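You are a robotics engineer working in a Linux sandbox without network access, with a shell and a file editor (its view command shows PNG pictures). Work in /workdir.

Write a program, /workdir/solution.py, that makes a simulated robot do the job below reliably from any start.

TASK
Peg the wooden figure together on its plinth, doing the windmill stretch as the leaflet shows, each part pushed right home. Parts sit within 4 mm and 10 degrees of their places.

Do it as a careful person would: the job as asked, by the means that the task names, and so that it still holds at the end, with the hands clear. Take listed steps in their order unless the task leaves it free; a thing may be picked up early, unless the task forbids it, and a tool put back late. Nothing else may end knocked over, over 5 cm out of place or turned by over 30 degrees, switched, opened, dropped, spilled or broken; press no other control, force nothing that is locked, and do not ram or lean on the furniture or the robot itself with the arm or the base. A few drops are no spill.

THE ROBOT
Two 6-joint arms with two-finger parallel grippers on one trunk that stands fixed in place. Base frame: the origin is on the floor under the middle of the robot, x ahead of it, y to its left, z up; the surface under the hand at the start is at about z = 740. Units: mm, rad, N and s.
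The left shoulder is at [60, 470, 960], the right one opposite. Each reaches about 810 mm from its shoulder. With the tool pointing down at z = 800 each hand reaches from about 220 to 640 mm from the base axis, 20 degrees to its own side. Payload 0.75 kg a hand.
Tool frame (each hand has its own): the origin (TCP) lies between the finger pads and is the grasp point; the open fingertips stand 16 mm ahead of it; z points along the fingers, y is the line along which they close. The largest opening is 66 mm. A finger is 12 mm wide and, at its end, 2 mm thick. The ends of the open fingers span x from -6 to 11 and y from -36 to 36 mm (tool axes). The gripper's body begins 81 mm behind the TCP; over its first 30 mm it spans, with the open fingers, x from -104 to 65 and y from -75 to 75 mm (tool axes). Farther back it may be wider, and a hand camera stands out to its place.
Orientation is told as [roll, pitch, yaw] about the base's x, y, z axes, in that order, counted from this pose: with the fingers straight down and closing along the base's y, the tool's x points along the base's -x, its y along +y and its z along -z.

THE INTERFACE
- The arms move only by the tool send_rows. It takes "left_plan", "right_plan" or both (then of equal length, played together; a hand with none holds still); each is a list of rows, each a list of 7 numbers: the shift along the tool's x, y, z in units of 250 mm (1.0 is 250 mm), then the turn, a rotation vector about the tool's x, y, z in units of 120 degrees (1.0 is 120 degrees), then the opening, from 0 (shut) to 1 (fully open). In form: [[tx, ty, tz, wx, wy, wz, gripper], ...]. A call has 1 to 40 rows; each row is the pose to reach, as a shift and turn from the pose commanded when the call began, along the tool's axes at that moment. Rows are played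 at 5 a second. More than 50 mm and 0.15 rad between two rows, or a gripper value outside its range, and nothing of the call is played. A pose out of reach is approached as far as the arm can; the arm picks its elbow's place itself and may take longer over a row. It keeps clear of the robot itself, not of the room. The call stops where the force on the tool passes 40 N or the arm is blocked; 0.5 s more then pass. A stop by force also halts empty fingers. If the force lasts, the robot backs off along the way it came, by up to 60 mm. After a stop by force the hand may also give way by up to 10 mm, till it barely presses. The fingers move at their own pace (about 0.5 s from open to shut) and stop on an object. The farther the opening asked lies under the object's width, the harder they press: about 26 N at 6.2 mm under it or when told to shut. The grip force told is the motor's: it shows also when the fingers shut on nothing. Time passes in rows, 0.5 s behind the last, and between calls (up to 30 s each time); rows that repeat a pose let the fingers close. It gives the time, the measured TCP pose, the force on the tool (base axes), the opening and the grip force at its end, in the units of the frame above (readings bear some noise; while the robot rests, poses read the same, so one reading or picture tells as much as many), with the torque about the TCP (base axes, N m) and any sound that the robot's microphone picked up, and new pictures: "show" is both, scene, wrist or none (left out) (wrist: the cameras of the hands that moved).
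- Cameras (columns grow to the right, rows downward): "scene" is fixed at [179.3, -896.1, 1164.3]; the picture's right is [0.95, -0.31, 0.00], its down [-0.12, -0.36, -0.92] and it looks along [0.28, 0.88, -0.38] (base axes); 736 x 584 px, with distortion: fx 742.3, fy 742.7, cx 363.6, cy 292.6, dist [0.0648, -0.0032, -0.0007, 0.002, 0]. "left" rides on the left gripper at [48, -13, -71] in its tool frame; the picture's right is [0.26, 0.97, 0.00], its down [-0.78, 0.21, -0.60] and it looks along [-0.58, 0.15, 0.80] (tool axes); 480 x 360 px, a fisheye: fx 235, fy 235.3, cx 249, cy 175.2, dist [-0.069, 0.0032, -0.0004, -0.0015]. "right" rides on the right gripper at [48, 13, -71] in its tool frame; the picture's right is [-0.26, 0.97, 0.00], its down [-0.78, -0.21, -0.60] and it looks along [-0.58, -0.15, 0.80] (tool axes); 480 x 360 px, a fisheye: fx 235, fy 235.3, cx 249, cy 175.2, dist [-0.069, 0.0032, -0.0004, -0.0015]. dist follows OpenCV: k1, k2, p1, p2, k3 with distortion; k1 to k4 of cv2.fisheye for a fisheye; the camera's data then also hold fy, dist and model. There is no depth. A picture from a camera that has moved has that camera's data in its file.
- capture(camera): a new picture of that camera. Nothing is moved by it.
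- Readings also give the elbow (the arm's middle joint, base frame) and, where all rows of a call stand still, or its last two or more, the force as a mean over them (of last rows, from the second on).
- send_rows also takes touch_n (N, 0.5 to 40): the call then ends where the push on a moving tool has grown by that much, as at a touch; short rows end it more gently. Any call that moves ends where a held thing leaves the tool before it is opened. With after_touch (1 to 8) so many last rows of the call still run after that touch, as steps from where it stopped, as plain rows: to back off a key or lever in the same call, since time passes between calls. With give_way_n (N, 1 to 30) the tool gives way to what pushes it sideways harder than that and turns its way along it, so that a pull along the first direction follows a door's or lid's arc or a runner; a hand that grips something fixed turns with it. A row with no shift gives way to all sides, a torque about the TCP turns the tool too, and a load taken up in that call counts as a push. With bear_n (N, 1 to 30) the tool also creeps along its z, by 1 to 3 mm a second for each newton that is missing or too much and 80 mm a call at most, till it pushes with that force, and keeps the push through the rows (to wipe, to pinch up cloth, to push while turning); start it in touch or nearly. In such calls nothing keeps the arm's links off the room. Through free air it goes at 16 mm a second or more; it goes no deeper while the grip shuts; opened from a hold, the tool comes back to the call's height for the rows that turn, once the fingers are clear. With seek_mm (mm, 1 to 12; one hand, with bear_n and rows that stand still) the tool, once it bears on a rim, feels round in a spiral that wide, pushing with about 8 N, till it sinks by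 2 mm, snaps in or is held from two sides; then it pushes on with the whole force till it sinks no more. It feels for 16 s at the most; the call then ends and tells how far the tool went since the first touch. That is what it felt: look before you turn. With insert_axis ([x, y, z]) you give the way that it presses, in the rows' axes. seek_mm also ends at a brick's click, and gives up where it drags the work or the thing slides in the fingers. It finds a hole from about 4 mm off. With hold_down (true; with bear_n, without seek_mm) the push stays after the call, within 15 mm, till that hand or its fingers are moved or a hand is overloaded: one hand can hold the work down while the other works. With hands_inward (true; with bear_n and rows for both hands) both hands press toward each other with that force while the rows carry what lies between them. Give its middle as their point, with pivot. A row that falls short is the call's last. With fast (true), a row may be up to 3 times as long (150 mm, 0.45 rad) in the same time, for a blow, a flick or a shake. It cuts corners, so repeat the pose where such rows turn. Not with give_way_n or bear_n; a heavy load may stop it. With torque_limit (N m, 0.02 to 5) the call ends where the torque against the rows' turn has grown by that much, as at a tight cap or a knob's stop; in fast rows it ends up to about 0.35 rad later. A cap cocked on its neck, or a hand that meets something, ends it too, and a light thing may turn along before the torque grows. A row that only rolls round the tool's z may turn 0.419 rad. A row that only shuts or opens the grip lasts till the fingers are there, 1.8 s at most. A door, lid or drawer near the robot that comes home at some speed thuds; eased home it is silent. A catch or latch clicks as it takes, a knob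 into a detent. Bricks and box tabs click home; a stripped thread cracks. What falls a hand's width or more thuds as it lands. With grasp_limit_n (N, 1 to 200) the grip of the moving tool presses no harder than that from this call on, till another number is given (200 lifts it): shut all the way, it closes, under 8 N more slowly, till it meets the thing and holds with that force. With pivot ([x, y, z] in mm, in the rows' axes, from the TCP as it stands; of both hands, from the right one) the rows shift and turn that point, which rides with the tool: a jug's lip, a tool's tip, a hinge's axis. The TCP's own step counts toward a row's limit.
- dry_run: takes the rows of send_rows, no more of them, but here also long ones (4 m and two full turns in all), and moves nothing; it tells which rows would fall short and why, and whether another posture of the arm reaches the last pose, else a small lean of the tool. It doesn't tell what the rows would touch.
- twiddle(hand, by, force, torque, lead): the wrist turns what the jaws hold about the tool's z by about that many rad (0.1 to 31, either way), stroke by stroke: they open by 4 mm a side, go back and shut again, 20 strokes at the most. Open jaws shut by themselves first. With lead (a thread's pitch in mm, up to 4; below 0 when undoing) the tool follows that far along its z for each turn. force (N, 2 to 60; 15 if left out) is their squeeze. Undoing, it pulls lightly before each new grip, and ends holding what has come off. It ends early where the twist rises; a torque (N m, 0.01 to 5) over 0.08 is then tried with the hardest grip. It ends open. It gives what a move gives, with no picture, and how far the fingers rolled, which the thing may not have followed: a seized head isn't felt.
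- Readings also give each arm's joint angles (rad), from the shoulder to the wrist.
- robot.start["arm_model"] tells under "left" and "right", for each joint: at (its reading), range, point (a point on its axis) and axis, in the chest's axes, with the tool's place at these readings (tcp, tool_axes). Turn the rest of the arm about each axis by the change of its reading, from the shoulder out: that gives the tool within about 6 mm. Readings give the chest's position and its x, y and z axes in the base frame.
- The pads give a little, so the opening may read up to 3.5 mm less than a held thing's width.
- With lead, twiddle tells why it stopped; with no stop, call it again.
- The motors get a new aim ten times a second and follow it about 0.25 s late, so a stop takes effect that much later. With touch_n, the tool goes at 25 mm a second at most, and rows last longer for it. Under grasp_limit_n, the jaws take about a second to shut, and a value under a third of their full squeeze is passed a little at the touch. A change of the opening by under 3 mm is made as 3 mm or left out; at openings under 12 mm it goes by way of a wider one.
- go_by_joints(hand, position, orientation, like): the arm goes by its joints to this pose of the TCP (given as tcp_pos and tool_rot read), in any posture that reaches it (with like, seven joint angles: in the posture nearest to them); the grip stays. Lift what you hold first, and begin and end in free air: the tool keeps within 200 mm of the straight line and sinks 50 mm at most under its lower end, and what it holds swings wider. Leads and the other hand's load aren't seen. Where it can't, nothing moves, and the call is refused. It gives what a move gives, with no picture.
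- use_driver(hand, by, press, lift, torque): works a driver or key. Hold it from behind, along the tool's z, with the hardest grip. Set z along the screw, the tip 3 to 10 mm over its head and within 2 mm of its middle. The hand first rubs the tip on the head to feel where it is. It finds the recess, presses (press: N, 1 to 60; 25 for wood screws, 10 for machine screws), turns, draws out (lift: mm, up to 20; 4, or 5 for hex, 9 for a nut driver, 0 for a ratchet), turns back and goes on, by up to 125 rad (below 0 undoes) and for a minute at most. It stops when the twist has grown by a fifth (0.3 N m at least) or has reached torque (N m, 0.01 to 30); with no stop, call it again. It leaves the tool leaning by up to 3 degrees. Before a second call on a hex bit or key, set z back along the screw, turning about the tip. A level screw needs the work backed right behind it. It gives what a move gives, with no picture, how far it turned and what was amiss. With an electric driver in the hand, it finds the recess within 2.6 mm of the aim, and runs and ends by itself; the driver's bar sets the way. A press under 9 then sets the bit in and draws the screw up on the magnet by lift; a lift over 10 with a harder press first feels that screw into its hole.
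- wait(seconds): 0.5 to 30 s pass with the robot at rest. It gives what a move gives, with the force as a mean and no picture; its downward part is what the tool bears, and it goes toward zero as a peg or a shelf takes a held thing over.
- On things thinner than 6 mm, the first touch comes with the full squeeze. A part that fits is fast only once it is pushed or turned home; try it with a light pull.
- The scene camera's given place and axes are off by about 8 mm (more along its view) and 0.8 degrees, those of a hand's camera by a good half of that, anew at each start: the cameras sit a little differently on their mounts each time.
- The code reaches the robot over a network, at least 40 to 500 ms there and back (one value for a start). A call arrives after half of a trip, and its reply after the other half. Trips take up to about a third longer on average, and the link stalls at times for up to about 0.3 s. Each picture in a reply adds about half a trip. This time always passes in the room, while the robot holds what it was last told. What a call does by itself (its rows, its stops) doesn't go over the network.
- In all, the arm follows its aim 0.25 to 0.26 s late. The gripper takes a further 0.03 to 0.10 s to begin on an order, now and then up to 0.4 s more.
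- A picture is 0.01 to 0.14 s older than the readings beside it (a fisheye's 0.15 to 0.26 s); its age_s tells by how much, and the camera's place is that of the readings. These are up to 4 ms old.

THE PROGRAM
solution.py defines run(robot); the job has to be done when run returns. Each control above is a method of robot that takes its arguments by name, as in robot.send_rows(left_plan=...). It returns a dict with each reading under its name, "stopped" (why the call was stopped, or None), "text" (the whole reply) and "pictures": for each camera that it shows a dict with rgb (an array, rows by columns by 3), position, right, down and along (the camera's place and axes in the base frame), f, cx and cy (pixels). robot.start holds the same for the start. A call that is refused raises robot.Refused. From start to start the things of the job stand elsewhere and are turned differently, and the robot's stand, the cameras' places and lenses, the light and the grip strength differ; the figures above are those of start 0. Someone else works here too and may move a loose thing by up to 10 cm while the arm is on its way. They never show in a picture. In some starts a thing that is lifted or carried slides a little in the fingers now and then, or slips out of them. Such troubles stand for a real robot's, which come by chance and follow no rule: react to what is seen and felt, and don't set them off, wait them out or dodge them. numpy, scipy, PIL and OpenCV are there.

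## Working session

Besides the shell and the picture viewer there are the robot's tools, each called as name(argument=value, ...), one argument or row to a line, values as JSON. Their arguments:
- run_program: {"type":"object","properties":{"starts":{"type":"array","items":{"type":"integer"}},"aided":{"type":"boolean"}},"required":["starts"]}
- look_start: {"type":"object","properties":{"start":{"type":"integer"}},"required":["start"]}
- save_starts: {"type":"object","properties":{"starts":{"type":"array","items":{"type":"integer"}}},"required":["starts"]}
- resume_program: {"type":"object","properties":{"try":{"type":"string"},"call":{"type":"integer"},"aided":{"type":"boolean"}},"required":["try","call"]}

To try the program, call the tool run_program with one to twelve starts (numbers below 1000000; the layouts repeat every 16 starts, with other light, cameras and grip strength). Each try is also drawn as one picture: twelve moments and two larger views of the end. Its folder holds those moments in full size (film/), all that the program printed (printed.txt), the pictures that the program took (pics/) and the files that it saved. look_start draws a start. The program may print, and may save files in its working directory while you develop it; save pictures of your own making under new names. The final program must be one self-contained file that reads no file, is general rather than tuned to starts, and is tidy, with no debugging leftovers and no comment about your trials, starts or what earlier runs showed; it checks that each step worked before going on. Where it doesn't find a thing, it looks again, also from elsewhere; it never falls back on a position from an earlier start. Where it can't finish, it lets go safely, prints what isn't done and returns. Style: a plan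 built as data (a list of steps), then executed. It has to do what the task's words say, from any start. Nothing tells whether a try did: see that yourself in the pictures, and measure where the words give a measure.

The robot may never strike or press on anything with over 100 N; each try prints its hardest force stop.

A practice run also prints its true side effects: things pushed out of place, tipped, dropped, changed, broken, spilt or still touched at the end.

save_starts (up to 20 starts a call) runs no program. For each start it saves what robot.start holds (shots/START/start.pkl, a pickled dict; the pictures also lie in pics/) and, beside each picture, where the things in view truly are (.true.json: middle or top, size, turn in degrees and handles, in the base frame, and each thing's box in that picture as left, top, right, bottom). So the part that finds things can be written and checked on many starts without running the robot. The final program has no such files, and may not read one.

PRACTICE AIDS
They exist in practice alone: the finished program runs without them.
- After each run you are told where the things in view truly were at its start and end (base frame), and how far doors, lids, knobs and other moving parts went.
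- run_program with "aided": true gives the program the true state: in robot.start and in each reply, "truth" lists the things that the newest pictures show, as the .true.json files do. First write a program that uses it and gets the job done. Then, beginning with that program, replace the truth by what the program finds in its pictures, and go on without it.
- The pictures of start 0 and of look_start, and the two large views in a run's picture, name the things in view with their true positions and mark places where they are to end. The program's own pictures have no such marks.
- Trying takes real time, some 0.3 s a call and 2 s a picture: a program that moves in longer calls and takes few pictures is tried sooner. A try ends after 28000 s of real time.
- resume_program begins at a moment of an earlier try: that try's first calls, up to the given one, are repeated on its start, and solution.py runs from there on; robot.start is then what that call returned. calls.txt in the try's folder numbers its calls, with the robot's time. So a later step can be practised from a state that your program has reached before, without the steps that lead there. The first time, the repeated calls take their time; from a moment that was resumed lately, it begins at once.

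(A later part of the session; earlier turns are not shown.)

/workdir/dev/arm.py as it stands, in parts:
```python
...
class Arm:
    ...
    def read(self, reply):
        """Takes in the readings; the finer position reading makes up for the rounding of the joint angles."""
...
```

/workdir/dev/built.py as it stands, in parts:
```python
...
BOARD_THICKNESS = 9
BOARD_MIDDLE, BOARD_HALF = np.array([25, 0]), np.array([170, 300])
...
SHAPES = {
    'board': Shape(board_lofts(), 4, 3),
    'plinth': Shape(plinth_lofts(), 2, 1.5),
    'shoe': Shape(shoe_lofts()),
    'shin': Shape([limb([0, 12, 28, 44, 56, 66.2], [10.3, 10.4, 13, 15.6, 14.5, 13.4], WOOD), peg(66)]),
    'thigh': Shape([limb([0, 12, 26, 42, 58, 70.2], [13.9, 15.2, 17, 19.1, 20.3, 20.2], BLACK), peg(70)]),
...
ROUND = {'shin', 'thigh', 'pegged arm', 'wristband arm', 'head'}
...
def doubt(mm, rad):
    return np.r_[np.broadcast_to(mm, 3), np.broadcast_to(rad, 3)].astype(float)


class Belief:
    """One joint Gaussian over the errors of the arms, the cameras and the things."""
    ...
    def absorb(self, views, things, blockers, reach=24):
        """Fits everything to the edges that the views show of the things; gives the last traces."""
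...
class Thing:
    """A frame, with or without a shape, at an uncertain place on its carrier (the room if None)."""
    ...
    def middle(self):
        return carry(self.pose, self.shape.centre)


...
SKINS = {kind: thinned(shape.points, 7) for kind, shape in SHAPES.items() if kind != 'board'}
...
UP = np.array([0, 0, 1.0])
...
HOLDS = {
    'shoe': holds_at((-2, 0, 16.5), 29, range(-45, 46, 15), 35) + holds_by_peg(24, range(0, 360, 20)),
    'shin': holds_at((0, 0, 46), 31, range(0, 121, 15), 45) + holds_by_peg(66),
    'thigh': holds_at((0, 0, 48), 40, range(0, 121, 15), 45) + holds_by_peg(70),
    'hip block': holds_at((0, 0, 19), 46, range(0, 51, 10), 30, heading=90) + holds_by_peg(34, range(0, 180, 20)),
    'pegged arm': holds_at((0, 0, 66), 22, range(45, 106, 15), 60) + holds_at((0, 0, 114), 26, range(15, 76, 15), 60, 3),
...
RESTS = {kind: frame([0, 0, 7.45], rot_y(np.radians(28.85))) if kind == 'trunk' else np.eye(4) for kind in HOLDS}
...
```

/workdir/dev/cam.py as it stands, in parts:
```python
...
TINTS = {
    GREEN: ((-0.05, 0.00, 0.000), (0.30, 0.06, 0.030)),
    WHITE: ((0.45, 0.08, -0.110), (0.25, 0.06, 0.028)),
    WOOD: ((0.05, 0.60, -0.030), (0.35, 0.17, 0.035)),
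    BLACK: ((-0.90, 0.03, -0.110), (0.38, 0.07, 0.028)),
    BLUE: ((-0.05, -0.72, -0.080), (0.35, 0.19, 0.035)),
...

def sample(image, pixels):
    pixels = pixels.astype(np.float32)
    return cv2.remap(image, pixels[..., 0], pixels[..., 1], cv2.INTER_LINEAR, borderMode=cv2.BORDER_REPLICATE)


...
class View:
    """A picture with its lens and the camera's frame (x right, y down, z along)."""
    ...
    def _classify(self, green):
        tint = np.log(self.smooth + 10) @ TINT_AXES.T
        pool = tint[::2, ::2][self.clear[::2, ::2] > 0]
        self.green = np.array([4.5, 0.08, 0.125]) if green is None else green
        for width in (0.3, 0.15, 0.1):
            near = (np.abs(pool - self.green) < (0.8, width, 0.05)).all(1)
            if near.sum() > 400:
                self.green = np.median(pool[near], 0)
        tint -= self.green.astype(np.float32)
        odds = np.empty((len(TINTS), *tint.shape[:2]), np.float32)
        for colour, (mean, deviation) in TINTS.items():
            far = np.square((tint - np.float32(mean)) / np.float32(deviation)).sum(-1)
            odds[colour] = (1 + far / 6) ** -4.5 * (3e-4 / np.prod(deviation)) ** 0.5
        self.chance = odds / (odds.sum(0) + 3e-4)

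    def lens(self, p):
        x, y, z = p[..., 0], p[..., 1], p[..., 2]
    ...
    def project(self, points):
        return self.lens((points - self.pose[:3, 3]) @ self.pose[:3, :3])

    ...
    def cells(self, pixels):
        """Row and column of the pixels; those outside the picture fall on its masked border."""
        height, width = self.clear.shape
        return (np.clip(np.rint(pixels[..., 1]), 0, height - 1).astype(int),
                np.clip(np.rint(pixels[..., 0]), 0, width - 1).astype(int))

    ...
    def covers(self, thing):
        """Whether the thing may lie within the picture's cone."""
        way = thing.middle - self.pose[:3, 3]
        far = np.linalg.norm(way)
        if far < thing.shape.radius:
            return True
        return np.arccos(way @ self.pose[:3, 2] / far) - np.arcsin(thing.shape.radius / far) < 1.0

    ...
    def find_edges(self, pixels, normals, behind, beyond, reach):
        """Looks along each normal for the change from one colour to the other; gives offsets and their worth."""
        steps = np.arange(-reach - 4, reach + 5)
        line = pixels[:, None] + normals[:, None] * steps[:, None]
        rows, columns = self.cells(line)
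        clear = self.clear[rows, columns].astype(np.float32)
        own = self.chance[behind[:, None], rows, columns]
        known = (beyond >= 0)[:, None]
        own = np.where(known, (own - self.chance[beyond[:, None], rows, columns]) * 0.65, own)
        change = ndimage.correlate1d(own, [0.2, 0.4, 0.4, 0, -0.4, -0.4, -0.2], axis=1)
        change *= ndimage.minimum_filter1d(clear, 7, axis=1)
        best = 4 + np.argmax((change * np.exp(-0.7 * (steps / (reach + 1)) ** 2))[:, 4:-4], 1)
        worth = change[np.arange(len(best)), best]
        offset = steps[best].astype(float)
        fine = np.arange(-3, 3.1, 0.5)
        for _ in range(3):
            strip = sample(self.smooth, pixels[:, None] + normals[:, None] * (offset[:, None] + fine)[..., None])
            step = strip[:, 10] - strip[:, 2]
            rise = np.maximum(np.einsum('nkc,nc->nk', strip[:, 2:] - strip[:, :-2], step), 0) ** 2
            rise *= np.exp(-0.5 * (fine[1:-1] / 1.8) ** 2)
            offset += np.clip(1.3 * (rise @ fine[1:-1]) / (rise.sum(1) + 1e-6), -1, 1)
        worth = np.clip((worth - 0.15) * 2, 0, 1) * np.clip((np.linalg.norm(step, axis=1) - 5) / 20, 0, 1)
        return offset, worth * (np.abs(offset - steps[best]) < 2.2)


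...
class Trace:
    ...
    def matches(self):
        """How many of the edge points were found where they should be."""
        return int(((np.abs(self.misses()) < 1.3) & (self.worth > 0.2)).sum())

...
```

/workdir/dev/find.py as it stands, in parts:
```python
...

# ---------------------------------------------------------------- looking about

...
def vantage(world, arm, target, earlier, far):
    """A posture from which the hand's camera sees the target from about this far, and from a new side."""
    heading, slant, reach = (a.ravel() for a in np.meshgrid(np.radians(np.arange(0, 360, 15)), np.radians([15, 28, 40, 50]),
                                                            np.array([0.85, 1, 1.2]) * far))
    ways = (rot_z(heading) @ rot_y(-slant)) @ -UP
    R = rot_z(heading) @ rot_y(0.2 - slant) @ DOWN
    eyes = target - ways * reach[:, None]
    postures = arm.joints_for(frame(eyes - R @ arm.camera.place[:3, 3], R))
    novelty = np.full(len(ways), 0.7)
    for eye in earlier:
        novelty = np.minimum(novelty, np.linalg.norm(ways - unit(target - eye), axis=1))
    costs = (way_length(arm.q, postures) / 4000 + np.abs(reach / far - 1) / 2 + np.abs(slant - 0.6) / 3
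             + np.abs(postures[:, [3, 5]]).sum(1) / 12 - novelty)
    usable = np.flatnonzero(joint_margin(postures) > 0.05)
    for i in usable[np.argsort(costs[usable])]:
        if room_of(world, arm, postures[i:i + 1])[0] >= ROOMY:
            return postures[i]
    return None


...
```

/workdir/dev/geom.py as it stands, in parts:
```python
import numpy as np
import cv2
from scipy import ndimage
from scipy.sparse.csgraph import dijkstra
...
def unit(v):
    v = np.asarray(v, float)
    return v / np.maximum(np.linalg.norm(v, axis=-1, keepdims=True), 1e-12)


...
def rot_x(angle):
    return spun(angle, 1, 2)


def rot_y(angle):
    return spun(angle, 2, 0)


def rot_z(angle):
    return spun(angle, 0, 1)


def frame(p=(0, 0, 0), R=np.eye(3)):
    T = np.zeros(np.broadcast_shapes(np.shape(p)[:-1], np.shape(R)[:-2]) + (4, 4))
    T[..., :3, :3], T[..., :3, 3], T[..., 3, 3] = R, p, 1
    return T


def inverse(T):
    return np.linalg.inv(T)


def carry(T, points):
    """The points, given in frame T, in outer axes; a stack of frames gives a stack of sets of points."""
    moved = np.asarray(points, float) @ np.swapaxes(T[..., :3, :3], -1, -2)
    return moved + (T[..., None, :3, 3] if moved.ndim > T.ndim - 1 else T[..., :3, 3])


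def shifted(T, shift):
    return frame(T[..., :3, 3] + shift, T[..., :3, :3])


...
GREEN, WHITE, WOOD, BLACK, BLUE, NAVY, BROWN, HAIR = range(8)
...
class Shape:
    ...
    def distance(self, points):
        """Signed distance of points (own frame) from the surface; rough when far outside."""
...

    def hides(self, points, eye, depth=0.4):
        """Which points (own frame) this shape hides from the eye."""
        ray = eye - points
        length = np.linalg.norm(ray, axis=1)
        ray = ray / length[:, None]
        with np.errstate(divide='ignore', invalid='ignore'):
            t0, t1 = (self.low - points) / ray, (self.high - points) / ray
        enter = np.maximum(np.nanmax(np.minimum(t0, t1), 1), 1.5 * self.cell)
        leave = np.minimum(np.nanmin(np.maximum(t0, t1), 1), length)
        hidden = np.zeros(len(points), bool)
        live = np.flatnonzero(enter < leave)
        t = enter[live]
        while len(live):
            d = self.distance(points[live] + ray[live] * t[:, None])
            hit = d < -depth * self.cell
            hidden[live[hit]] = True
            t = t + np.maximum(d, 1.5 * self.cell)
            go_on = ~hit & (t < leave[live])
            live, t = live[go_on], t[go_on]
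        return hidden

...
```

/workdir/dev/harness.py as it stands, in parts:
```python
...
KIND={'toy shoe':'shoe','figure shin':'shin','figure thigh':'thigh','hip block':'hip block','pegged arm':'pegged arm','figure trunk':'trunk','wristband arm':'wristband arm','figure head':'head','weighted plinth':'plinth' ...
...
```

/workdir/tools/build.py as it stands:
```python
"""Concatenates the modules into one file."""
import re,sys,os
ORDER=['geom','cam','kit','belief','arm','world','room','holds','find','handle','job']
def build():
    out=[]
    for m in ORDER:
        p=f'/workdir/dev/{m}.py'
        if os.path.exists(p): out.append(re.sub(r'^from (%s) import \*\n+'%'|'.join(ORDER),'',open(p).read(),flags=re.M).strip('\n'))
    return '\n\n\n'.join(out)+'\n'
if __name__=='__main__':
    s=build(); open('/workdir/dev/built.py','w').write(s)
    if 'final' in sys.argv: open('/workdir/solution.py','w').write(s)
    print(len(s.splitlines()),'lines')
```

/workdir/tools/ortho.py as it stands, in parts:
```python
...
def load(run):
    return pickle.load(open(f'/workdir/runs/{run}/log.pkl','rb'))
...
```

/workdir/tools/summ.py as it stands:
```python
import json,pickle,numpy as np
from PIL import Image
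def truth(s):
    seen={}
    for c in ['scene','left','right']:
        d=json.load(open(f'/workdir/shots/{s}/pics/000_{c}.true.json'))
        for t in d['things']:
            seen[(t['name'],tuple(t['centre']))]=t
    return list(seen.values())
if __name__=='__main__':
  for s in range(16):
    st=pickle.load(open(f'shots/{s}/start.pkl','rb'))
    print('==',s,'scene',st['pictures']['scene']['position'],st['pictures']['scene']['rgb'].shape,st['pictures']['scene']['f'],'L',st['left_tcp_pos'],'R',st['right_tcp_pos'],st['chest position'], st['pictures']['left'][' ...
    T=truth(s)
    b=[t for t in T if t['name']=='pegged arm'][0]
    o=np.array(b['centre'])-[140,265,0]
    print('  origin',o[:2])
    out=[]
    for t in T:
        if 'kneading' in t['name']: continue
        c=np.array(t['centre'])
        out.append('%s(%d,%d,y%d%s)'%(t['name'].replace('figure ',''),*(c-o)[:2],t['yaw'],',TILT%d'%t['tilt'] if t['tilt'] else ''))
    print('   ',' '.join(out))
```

View /tmp/m.png

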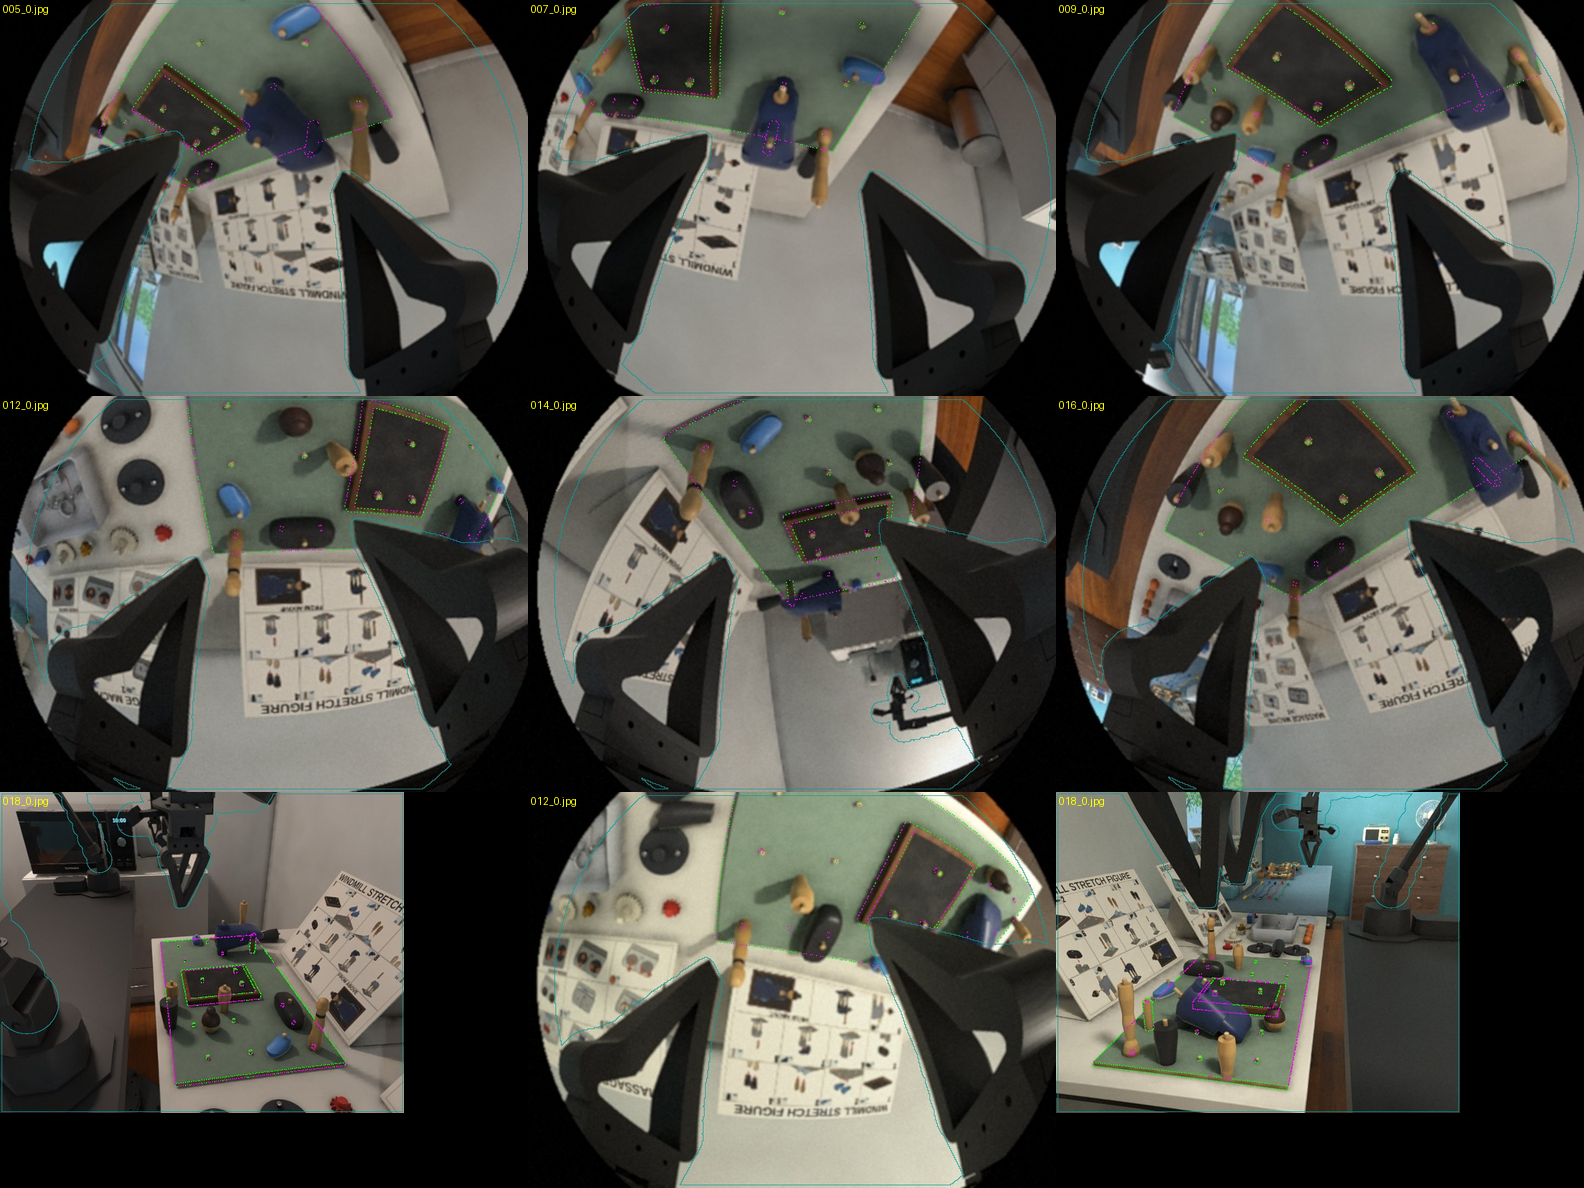

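```bash
cd /workdir
python3 - <<'EOF'
p='/workdir/dev/cam.py'; s=open(p).read()
s=s.replace('''

def sample(image''','''# What each material may pass for in shadow or in bright light.
AKIN = np.eye(len(TINTS), dtype=np.float32)
for pair, share in {(WOOD, BROWN): 0.9, (WOOD, HAIR): 0.4, (BROWN, WOOD): 0.8, (BROWN, HAIR): 0.8, (HAIR, BROWN): 0.7,
                    (HAIR, BLACK): 0.4, (BLACK, HAIR): 0.5, (NAVY, BLUE): 0.8, (NAVY, BLACK): 0.2, (BLUE, NAVY): 0.8}.items():
    AKIN[pair] = share


def sample(image''',1)
s=s.replace('''        self.chance = odds / (odds.sum(0) + 3e-4)
''','''        self.chance = odds / (odds.sum(0) + 3e-4)
        self.akin = np.tensordot(AKIN, self.chance, 1)
''')
old=s[s.index("        own = self.chance[behind"):s.index("        change *= ndimage")]
new='''        change = 0
        for chance in (self.chance, self.akin):
            own = chance[behind[:, None], rows, columns]
            own = np.where((beyond >= 0)[:, None], (own - chance[beyond[:, None], rows, columns]) * 0.65, own)
            change = np.maximum(change, ndimage.correlate1d(own, [0.2, 0.4, 0.4, 0, -0.4, -0.4, -0.2], axis=1))
'''
s=s.replace(old,new)
open(p,'w').write(s)

p='/workdir/dev/geom.py'; s=open(p).read()
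s=s.replace('''import numpy as np
import cv2
''','''import copy

import cv2
import numpy as np
''')
s=s.replace('''    def hides(self, points, eye''','''    def specks(self, count):
        """About this many points spread over the visible surface, with their normals and colours."""
        normals = unit(self.normals.sum(1))
        bare = np.flatnonzero((self.distance(self.points + 2.5 * normals) > 0.5) & (self.colours[:, 0] == self.colours[:, 1]))
        chosen, far = [], np.full(len(bare), np.inf)
        for _ in range(count):
            chosen.append(bare[np.argmax(far)])
            far = np.minimum(far, np.linalg.norm(self.points[bare] - self.points[chosen[-1]], axis=1))
        return self.points[chosen], normals[chosen], self.colours[chosen, 0]

    def hides(self, points, eye''')
open(p,'w').write(s)

p='/workdir/dev/find.py'; s=open(p).read()
s=s.replace("R = rot_z(heading) @ rot_y(0.2 - slant)","R = rot_z(heading) @ rot_y(0.3 - slant)")
new='''# ---------------------------------------------------------------- finding the parts

SPECKS = {kind: SHAPES[kind].specks(64) for kind in HOLDS}
PAINTS = {kind: [colour for colour in TINTS if (colours == colour).mean() > 0.2] for kind, (_, _, colours) in SPECKS.items()}


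class Clues:
    """How much each pixel of some views speaks for a part of each colour, given the things that are known."""

    def __init__(self, world, views, known):
        self.views, self.maps = views, []
        for view in views:
            gain, free = 2 * view.akin - 1, view.clear.astype(np.float32)
            for thing in known:
                if thing is world.board or not view.covers(thing):
                    continue
                inside = np.zeros_like(view.clear)
                hull = cv2.convexHull(np.rint(view.project(carry(thing.pose, SKINS[thing.kind]))).astype(np.int32))
                cv2.fillConvexPoly(inside, hull, 1)
                inside = cv2.dilate(inside, np.ones((3, 3))) > 0
                if thing is world.plinth:
                    own = view.chance[[BLACK, BROWN, HAIR]][:, inside].sum(0)
                    gain[:, inside] = np.where(gain[:, inside] > 0, gain[:, inside] * (1 - own), gain[:, inside])
                else:
                    free[inside] *= np.clip(1 - 1.3 * view.akin[PAINTS[thing.kind] + [WOOD]][:, inside].max(0), 0, 1)
            self.maps.append((gain * free, free))

    def hint(self, kind, points):
        """How much the views agree that these points lie inside such a part."""
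        votes = 0
        for view, (gain, _) in zip(self.views, self.maps):
            votes = votes + gain[PAINTS[kind]].max(0)[view.cells(view.project(points))]
        return votes

    def fit(self, kind, poses):
        """For each pose, up to 1: how well the part's colours fill its outline and end there."""
        points, normals, colours = SPECKS[kind]
        points, normals = carry(poses, points), normals @ np.swapaxes(poses[:, :3, :3], 1, 2)
        total, seen = 0, 0.4
        for view, (gain, free) in zip(self.views, self.maps):
            eye = view.pose[:3, 3]
            pixel = np.linalg.norm(points[:, :1] - eye, axis=-1) / view.focal[0]
            facing = (unit(eye - points) * normals).sum(-1)
            share = np.where(facing > -0.1, 0.4 + facing, 0)
            share /= share.sum(1, keepdims=True)
            rim = np.maximum(0, 0.4 - np.abs(facing))
            inner = view.cells(view.project(points - normals * (0.5 + pixel)[..., None]))
            outer = view.cells(view.project(points + normals * (2 + 1.5 * pixel)[..., None]))
            spill = (rim * np.maximum(gain[(colours, *outer)], 0)).sum(1) / (rim.sum(1) + 0.1)
            weight = np.minimum(1, 1.2 / pixel[:, 0])
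            total = total + weight * ((share * gain[(colours, *inner)]).sum(1) - 0.8 * spill)
            seen = seen + weight * (share * free[inner]).sum(1)
        return total / seen


def grounded(kind, places):
    """The places, in the board's frame, raised or lowered till the part touches the table, the board or the plinth."""
    points = carry(places, SPECKS[kind][0])
    on_board = (np.abs(points[..., :2] - BOARD_MIDDLE) < BOARD_HALF).all(-1)
    on_plinth = (np.abs(points[..., :2]) < (88, 68)).all(-1)
    ground = np.where(on_plinth, 18, np.where(on_board, 0, -BOARD_THICKNESS))
    return shifted(places, (ground - points[..., 2]).max(1)[:, None] * UP)


def jostled(kind, poses, mm, rad, rng):
    """The poses, shifted and turned at random about the part's middle."""
    middles = carry(poses, SHAPES[kind].centre)
    R = Rotation.from_rotvec(rng.normal(size=middles.shape) * rad).as_matrix() @ poses[:, :3, :3]
    return frame(middles + rng.normal(size=middles.shape) * mm - R @ SHAPES[kind].centre, R)


def distinct(kind, poses, fits, count, apart):
    """Indices of the best poses, no two of them alike."""
    marks = carry(poses, [(0, 0, 0), (0, 0, 50), (0, 0, 0) if kind in ROUND else (40, 0, 0)]).reshape(len(poses), -1)
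    chosen, fits = [], fits.copy()
    while len(chosen) < count and np.isfinite(fits.max()):
        chosen.append(np.argmax(fits))
        fits[np.linalg.norm(marks - marks[chosen[-1]], axis=1) < apart] = -np.inf
    return chosen


def guess_places(world, clues, kind):
    """A few likely poses of such a part, standing or lying anywhere on or beside the board."""
    rng, shape, count = np.random.default_rng(len(clues.views)), SHAPES[kind], 3000
    postures = np.array([np.eye(3)] * 5 + [RESTS[kind][:3, :3], rot_x(np.pi)]
                        + [rot(angle) for rot in (rot_x, rot_y) for angle in (-np.pi / 2, np.pi / 2)])
    heights = np.array([-((shape.points - shape.centre) @ R[2]).min() for R in postures])
    spots = np.stack(np.meshgrid(np.arange(-230, 310, 6), np.arange(-450, 451, 6), 0), -1).reshape(-1, 3)
    spots = spots + heights[:, None, None] * UP
    odds = np.maximum(clues.hint(kind, carry(world.board.pose, spots)), 0.01).astype(float) ** 4
    posture, spot = np.unravel_index(rng.choice(odds.size, count, p=odds.ravel() / odds.sum()), odds.shape)
    R = rot_z(rng.uniform(0, 2 * np.pi, count)) @ postures[posture]
    places = grounded(kind, frame(spots[posture, spot] - R @ shape.centre, R))
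    for keep, size in ((40, 1), (24, 0.7), (14, 0.5), (8, 0.35), (6, 0.25), (4, 0.15), (3, 0)):
        places = places[distinct(kind, places, clues.fit(kind, world.board.pose @ places), keep, 25)]
        if size:
            many = np.repeat(places, 500 // len(places), 0)
            rad = size * np.where(rng.random((len(many), 1)) < 0.5, (0, 0, 0.5), (0.3, 0.3, 0.3))
            places = np.concatenate([places, grounded(kind, jostled(kind, many, 6 * size, rad, rng))])
    return world.board.pose @ places


def trace_alone(views, kind, pose, deviations, known):
    """Fits one part to the edges in views whose cameras are settled; gives its pose and the share of edges found."""
    belief, views = Belief(), [copy.copy(view) for view in views]
    for view in views:
        view.camera = Thing(belief, 'camera', view.pose, doubt(0.3, 0.001))
    part = Thing(belief, kind, pose, deviations)
    traces = belief.absorb(views, [part], [*known, part], 8)
    return part.pose, sum(trace.matches() for trace in traces) / (sum(len(trace.points) for trace in traces) + 15)


def find_part(world, views, kind, known):
    """The best pose for one more such part, how surely it was seen, and how far that pose may be off."""
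    clues, found = Clues(world, views, known), []
    for guess in guess_places(world, clues, kind):
        pose, edges = trace_alone(views, kind, guess, doubt(3, 0.1), known)
        deviations, place = doubt(3, 0.08), inverse(world.board.pose) @ pose
        if place[2, 2] > 0.97 and abs(place[2, 3]) < 6:
            upright = frame(place[:3, 3] * (1, 1, 0), rot_z(np.arctan2(place[1, 0], place[0, 0])))
            standing_pose, standing_edges = trace_alone(views, kind, world.board.pose @ upright, STANDING, known)
            if standing_edges > 0.9 * edges:
                pose, edges, deviations = standing_pose, standing_edges, STANDING
        found.append((edges + clues.fit(kind, pose[None])[0], pose, deviations))
    return max(found, key=lambda each: each[0])


'''
s=s.replace("# ---------------------------------------------------------------- looking about",new+"# ---------------------------------------------------------------- looking about")
s=s.replace("SPECKS = {","STANDING = doubt([2.5, 2.5, 0.3], [0.004, 0.004, 0.08])\nSPECKS = {")
open(p,'w').write(s)
EOF
python3 tools/build.py
cat > tools/findtest.py <<'EOF'
import sys; sys.path[:0]=['/workdir/dev','/workdir/tools']
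from harness import *
from summ import truth
import glob,ortho
def load_views(run,sel=None):
    V=pickle.load(open(f'/workdir/runs/{run}/views.pkl','rb')); out=[]; b=Belief()
    for d in (V if sel is None else sel(V)):
        p=dict(d['picture']); p['rgb']=cv2.imdecode(np.frombuffer(p['rgb'],np.uint8),1)
        v=View(p,Thing(b,'camera',d['pose']),d['green']); v.clear=np.unpackbits(d['clear'])[:v.clear.size].reshape(v.clear.shape); v.d=d; out.append(v)
    return out
ORDER=['trunk','hip block','pegged arm','wristband arm','thigh','thigh','shin','shin','head','shoe','shoe']
if __name__=='__main__':
  for run in sys.argv[1:]:
    s=int(run.split('start')[1]); T=truth(s%16)
    views=load_views(run,lambda V:[d for d in V if len(d['things'])==2][3:])
    class W: pass
    w=W(); b=Belief(); w.board,w.plinth=w.things=[Thing(b,k,P) for k,P in views[-1].d['things'][:2]]
    o=[np.array(t['centre'])-[140,265,72] for t in T if t['name']=='pegged arm'][0]; t0=time.time(); out=[]
    for kind in ORDER:
        sure,pose,dev=find_part(w,views,kind,w.things); part=Thing(b,kind,pose); w.things.append(part)
        P=frame(o)@inverse(w.board.pose)@pose; mid=carry(P,part.shape.centre if kind!='trunk' else [38,0,58.5])
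        t=min([t for t in T if KIND.get(t['name'])==kind],key=lambda t:np.linalg.norm(t['centre']-mid))
        yaw=(np.degrees(np.arctan2(P[1,0],P[0,0]))-t['yaw']-90+90)%180-90 if kind=='hip block' else (np.degrees(np.arctan2(P[1,0],P[0,0]))-t['yaw']-90+180)%360-180
        out.append('%s %.2f d%.0f%s%s'%(kind[:5],sure,np.linalg.norm(mid-t['centre']),'' if kind in ROUND else ' y%.0f'%yaw,'' if dev is STANDING and not t['tilt'] else ' T%.0f/%d'%(np.degrees(np.arccos(P[2,2])),t['tilt'])))
    print(run,'%.0fs'%(time.time()-t0),' | '.join(out))
    print('    extra:',' '.join('%s %.2f'%(k[:5],find_part(w,views,k,w.things)[0]) for k in ('thigh','shin','head','shoe','hip block')),flush=True)
EOF
(python3 tools/findtest.py 013_start3 013_start7 > /tmp/p1 2>&1 &  python3 tools/findtest.py 013_start11 013_start14 > /tmp/p2 2>&1; wait); cat /tmp/p1 /tmp/p2
```

```text
1535 lines
013_start3 16s trunk 1.08 d1 y-0 | hip b 1.10 d1 y1 | pegge 1.59 d0 | wrist 1.36 d1 | thigh 1.18 d3 | thigh 0.96 d1 | shin 1.28 d1 | shin 1.31 d5 | head 1.08 d1 | shoe 0.84 d4 y-11 | shoe 0.50 d386 y-22 T120/23
    extra: thigh 0.60 shin 0.37 head 0.35 shoe 0.44 hip b 0.45
013_start7 7s trunk 1.27 d3 y-0 | hip b 1.47 d2 y0 | pegge 1.33 d3 | wrist 1.44 d5 | thigh 1.23 d3 | thigh 0.95 d2 T57/53 | shin 1.51 d2 | shin 1.34 d3 | head 1.32 d2 | shoe 1.00 d1 y-1 | shoe 1.02 d3 y2
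    extra: thigh 0.51 shin 0.42 head 0.30 shoe 0.40 hip b 0.46
013_start11 17s trunk 1.37 d2 y-0 | hip b 1.65 d1 y-0 | pegge 1.59 d2 | wrist 1.65 d0 | thigh 1.39 d2 T85/84 | thigh 0.50 d125 T150/0 | shin 1.58 d1 | shin 1.35 d1 | head 1.47 d0 | shoe 1.17 d1 y0 | shoe 1.09 d2 y1
    extra: thigh 1.10 shin 0.67 head 0.54 shoe 0.39 hip b 0.61
013_start14 7s trunk 1.35 d1 y-0 T29/29 | hip b 1.55 d1 y-0 | pegge 1.60 d1 | wrist 1.50 d2 | thigh 1.43 d1 | thigh 1.13 d2 T83/84 | shin 1.48 d1 | shin 1.46 d1 | head 1.40 d1 | shoe 1.27 d1 y1 | shoe 1.01 d1 y-2
    extra: thigh 0.82 shin 0.54 head 0.52 shoe 0.42 hip b 0.83
```

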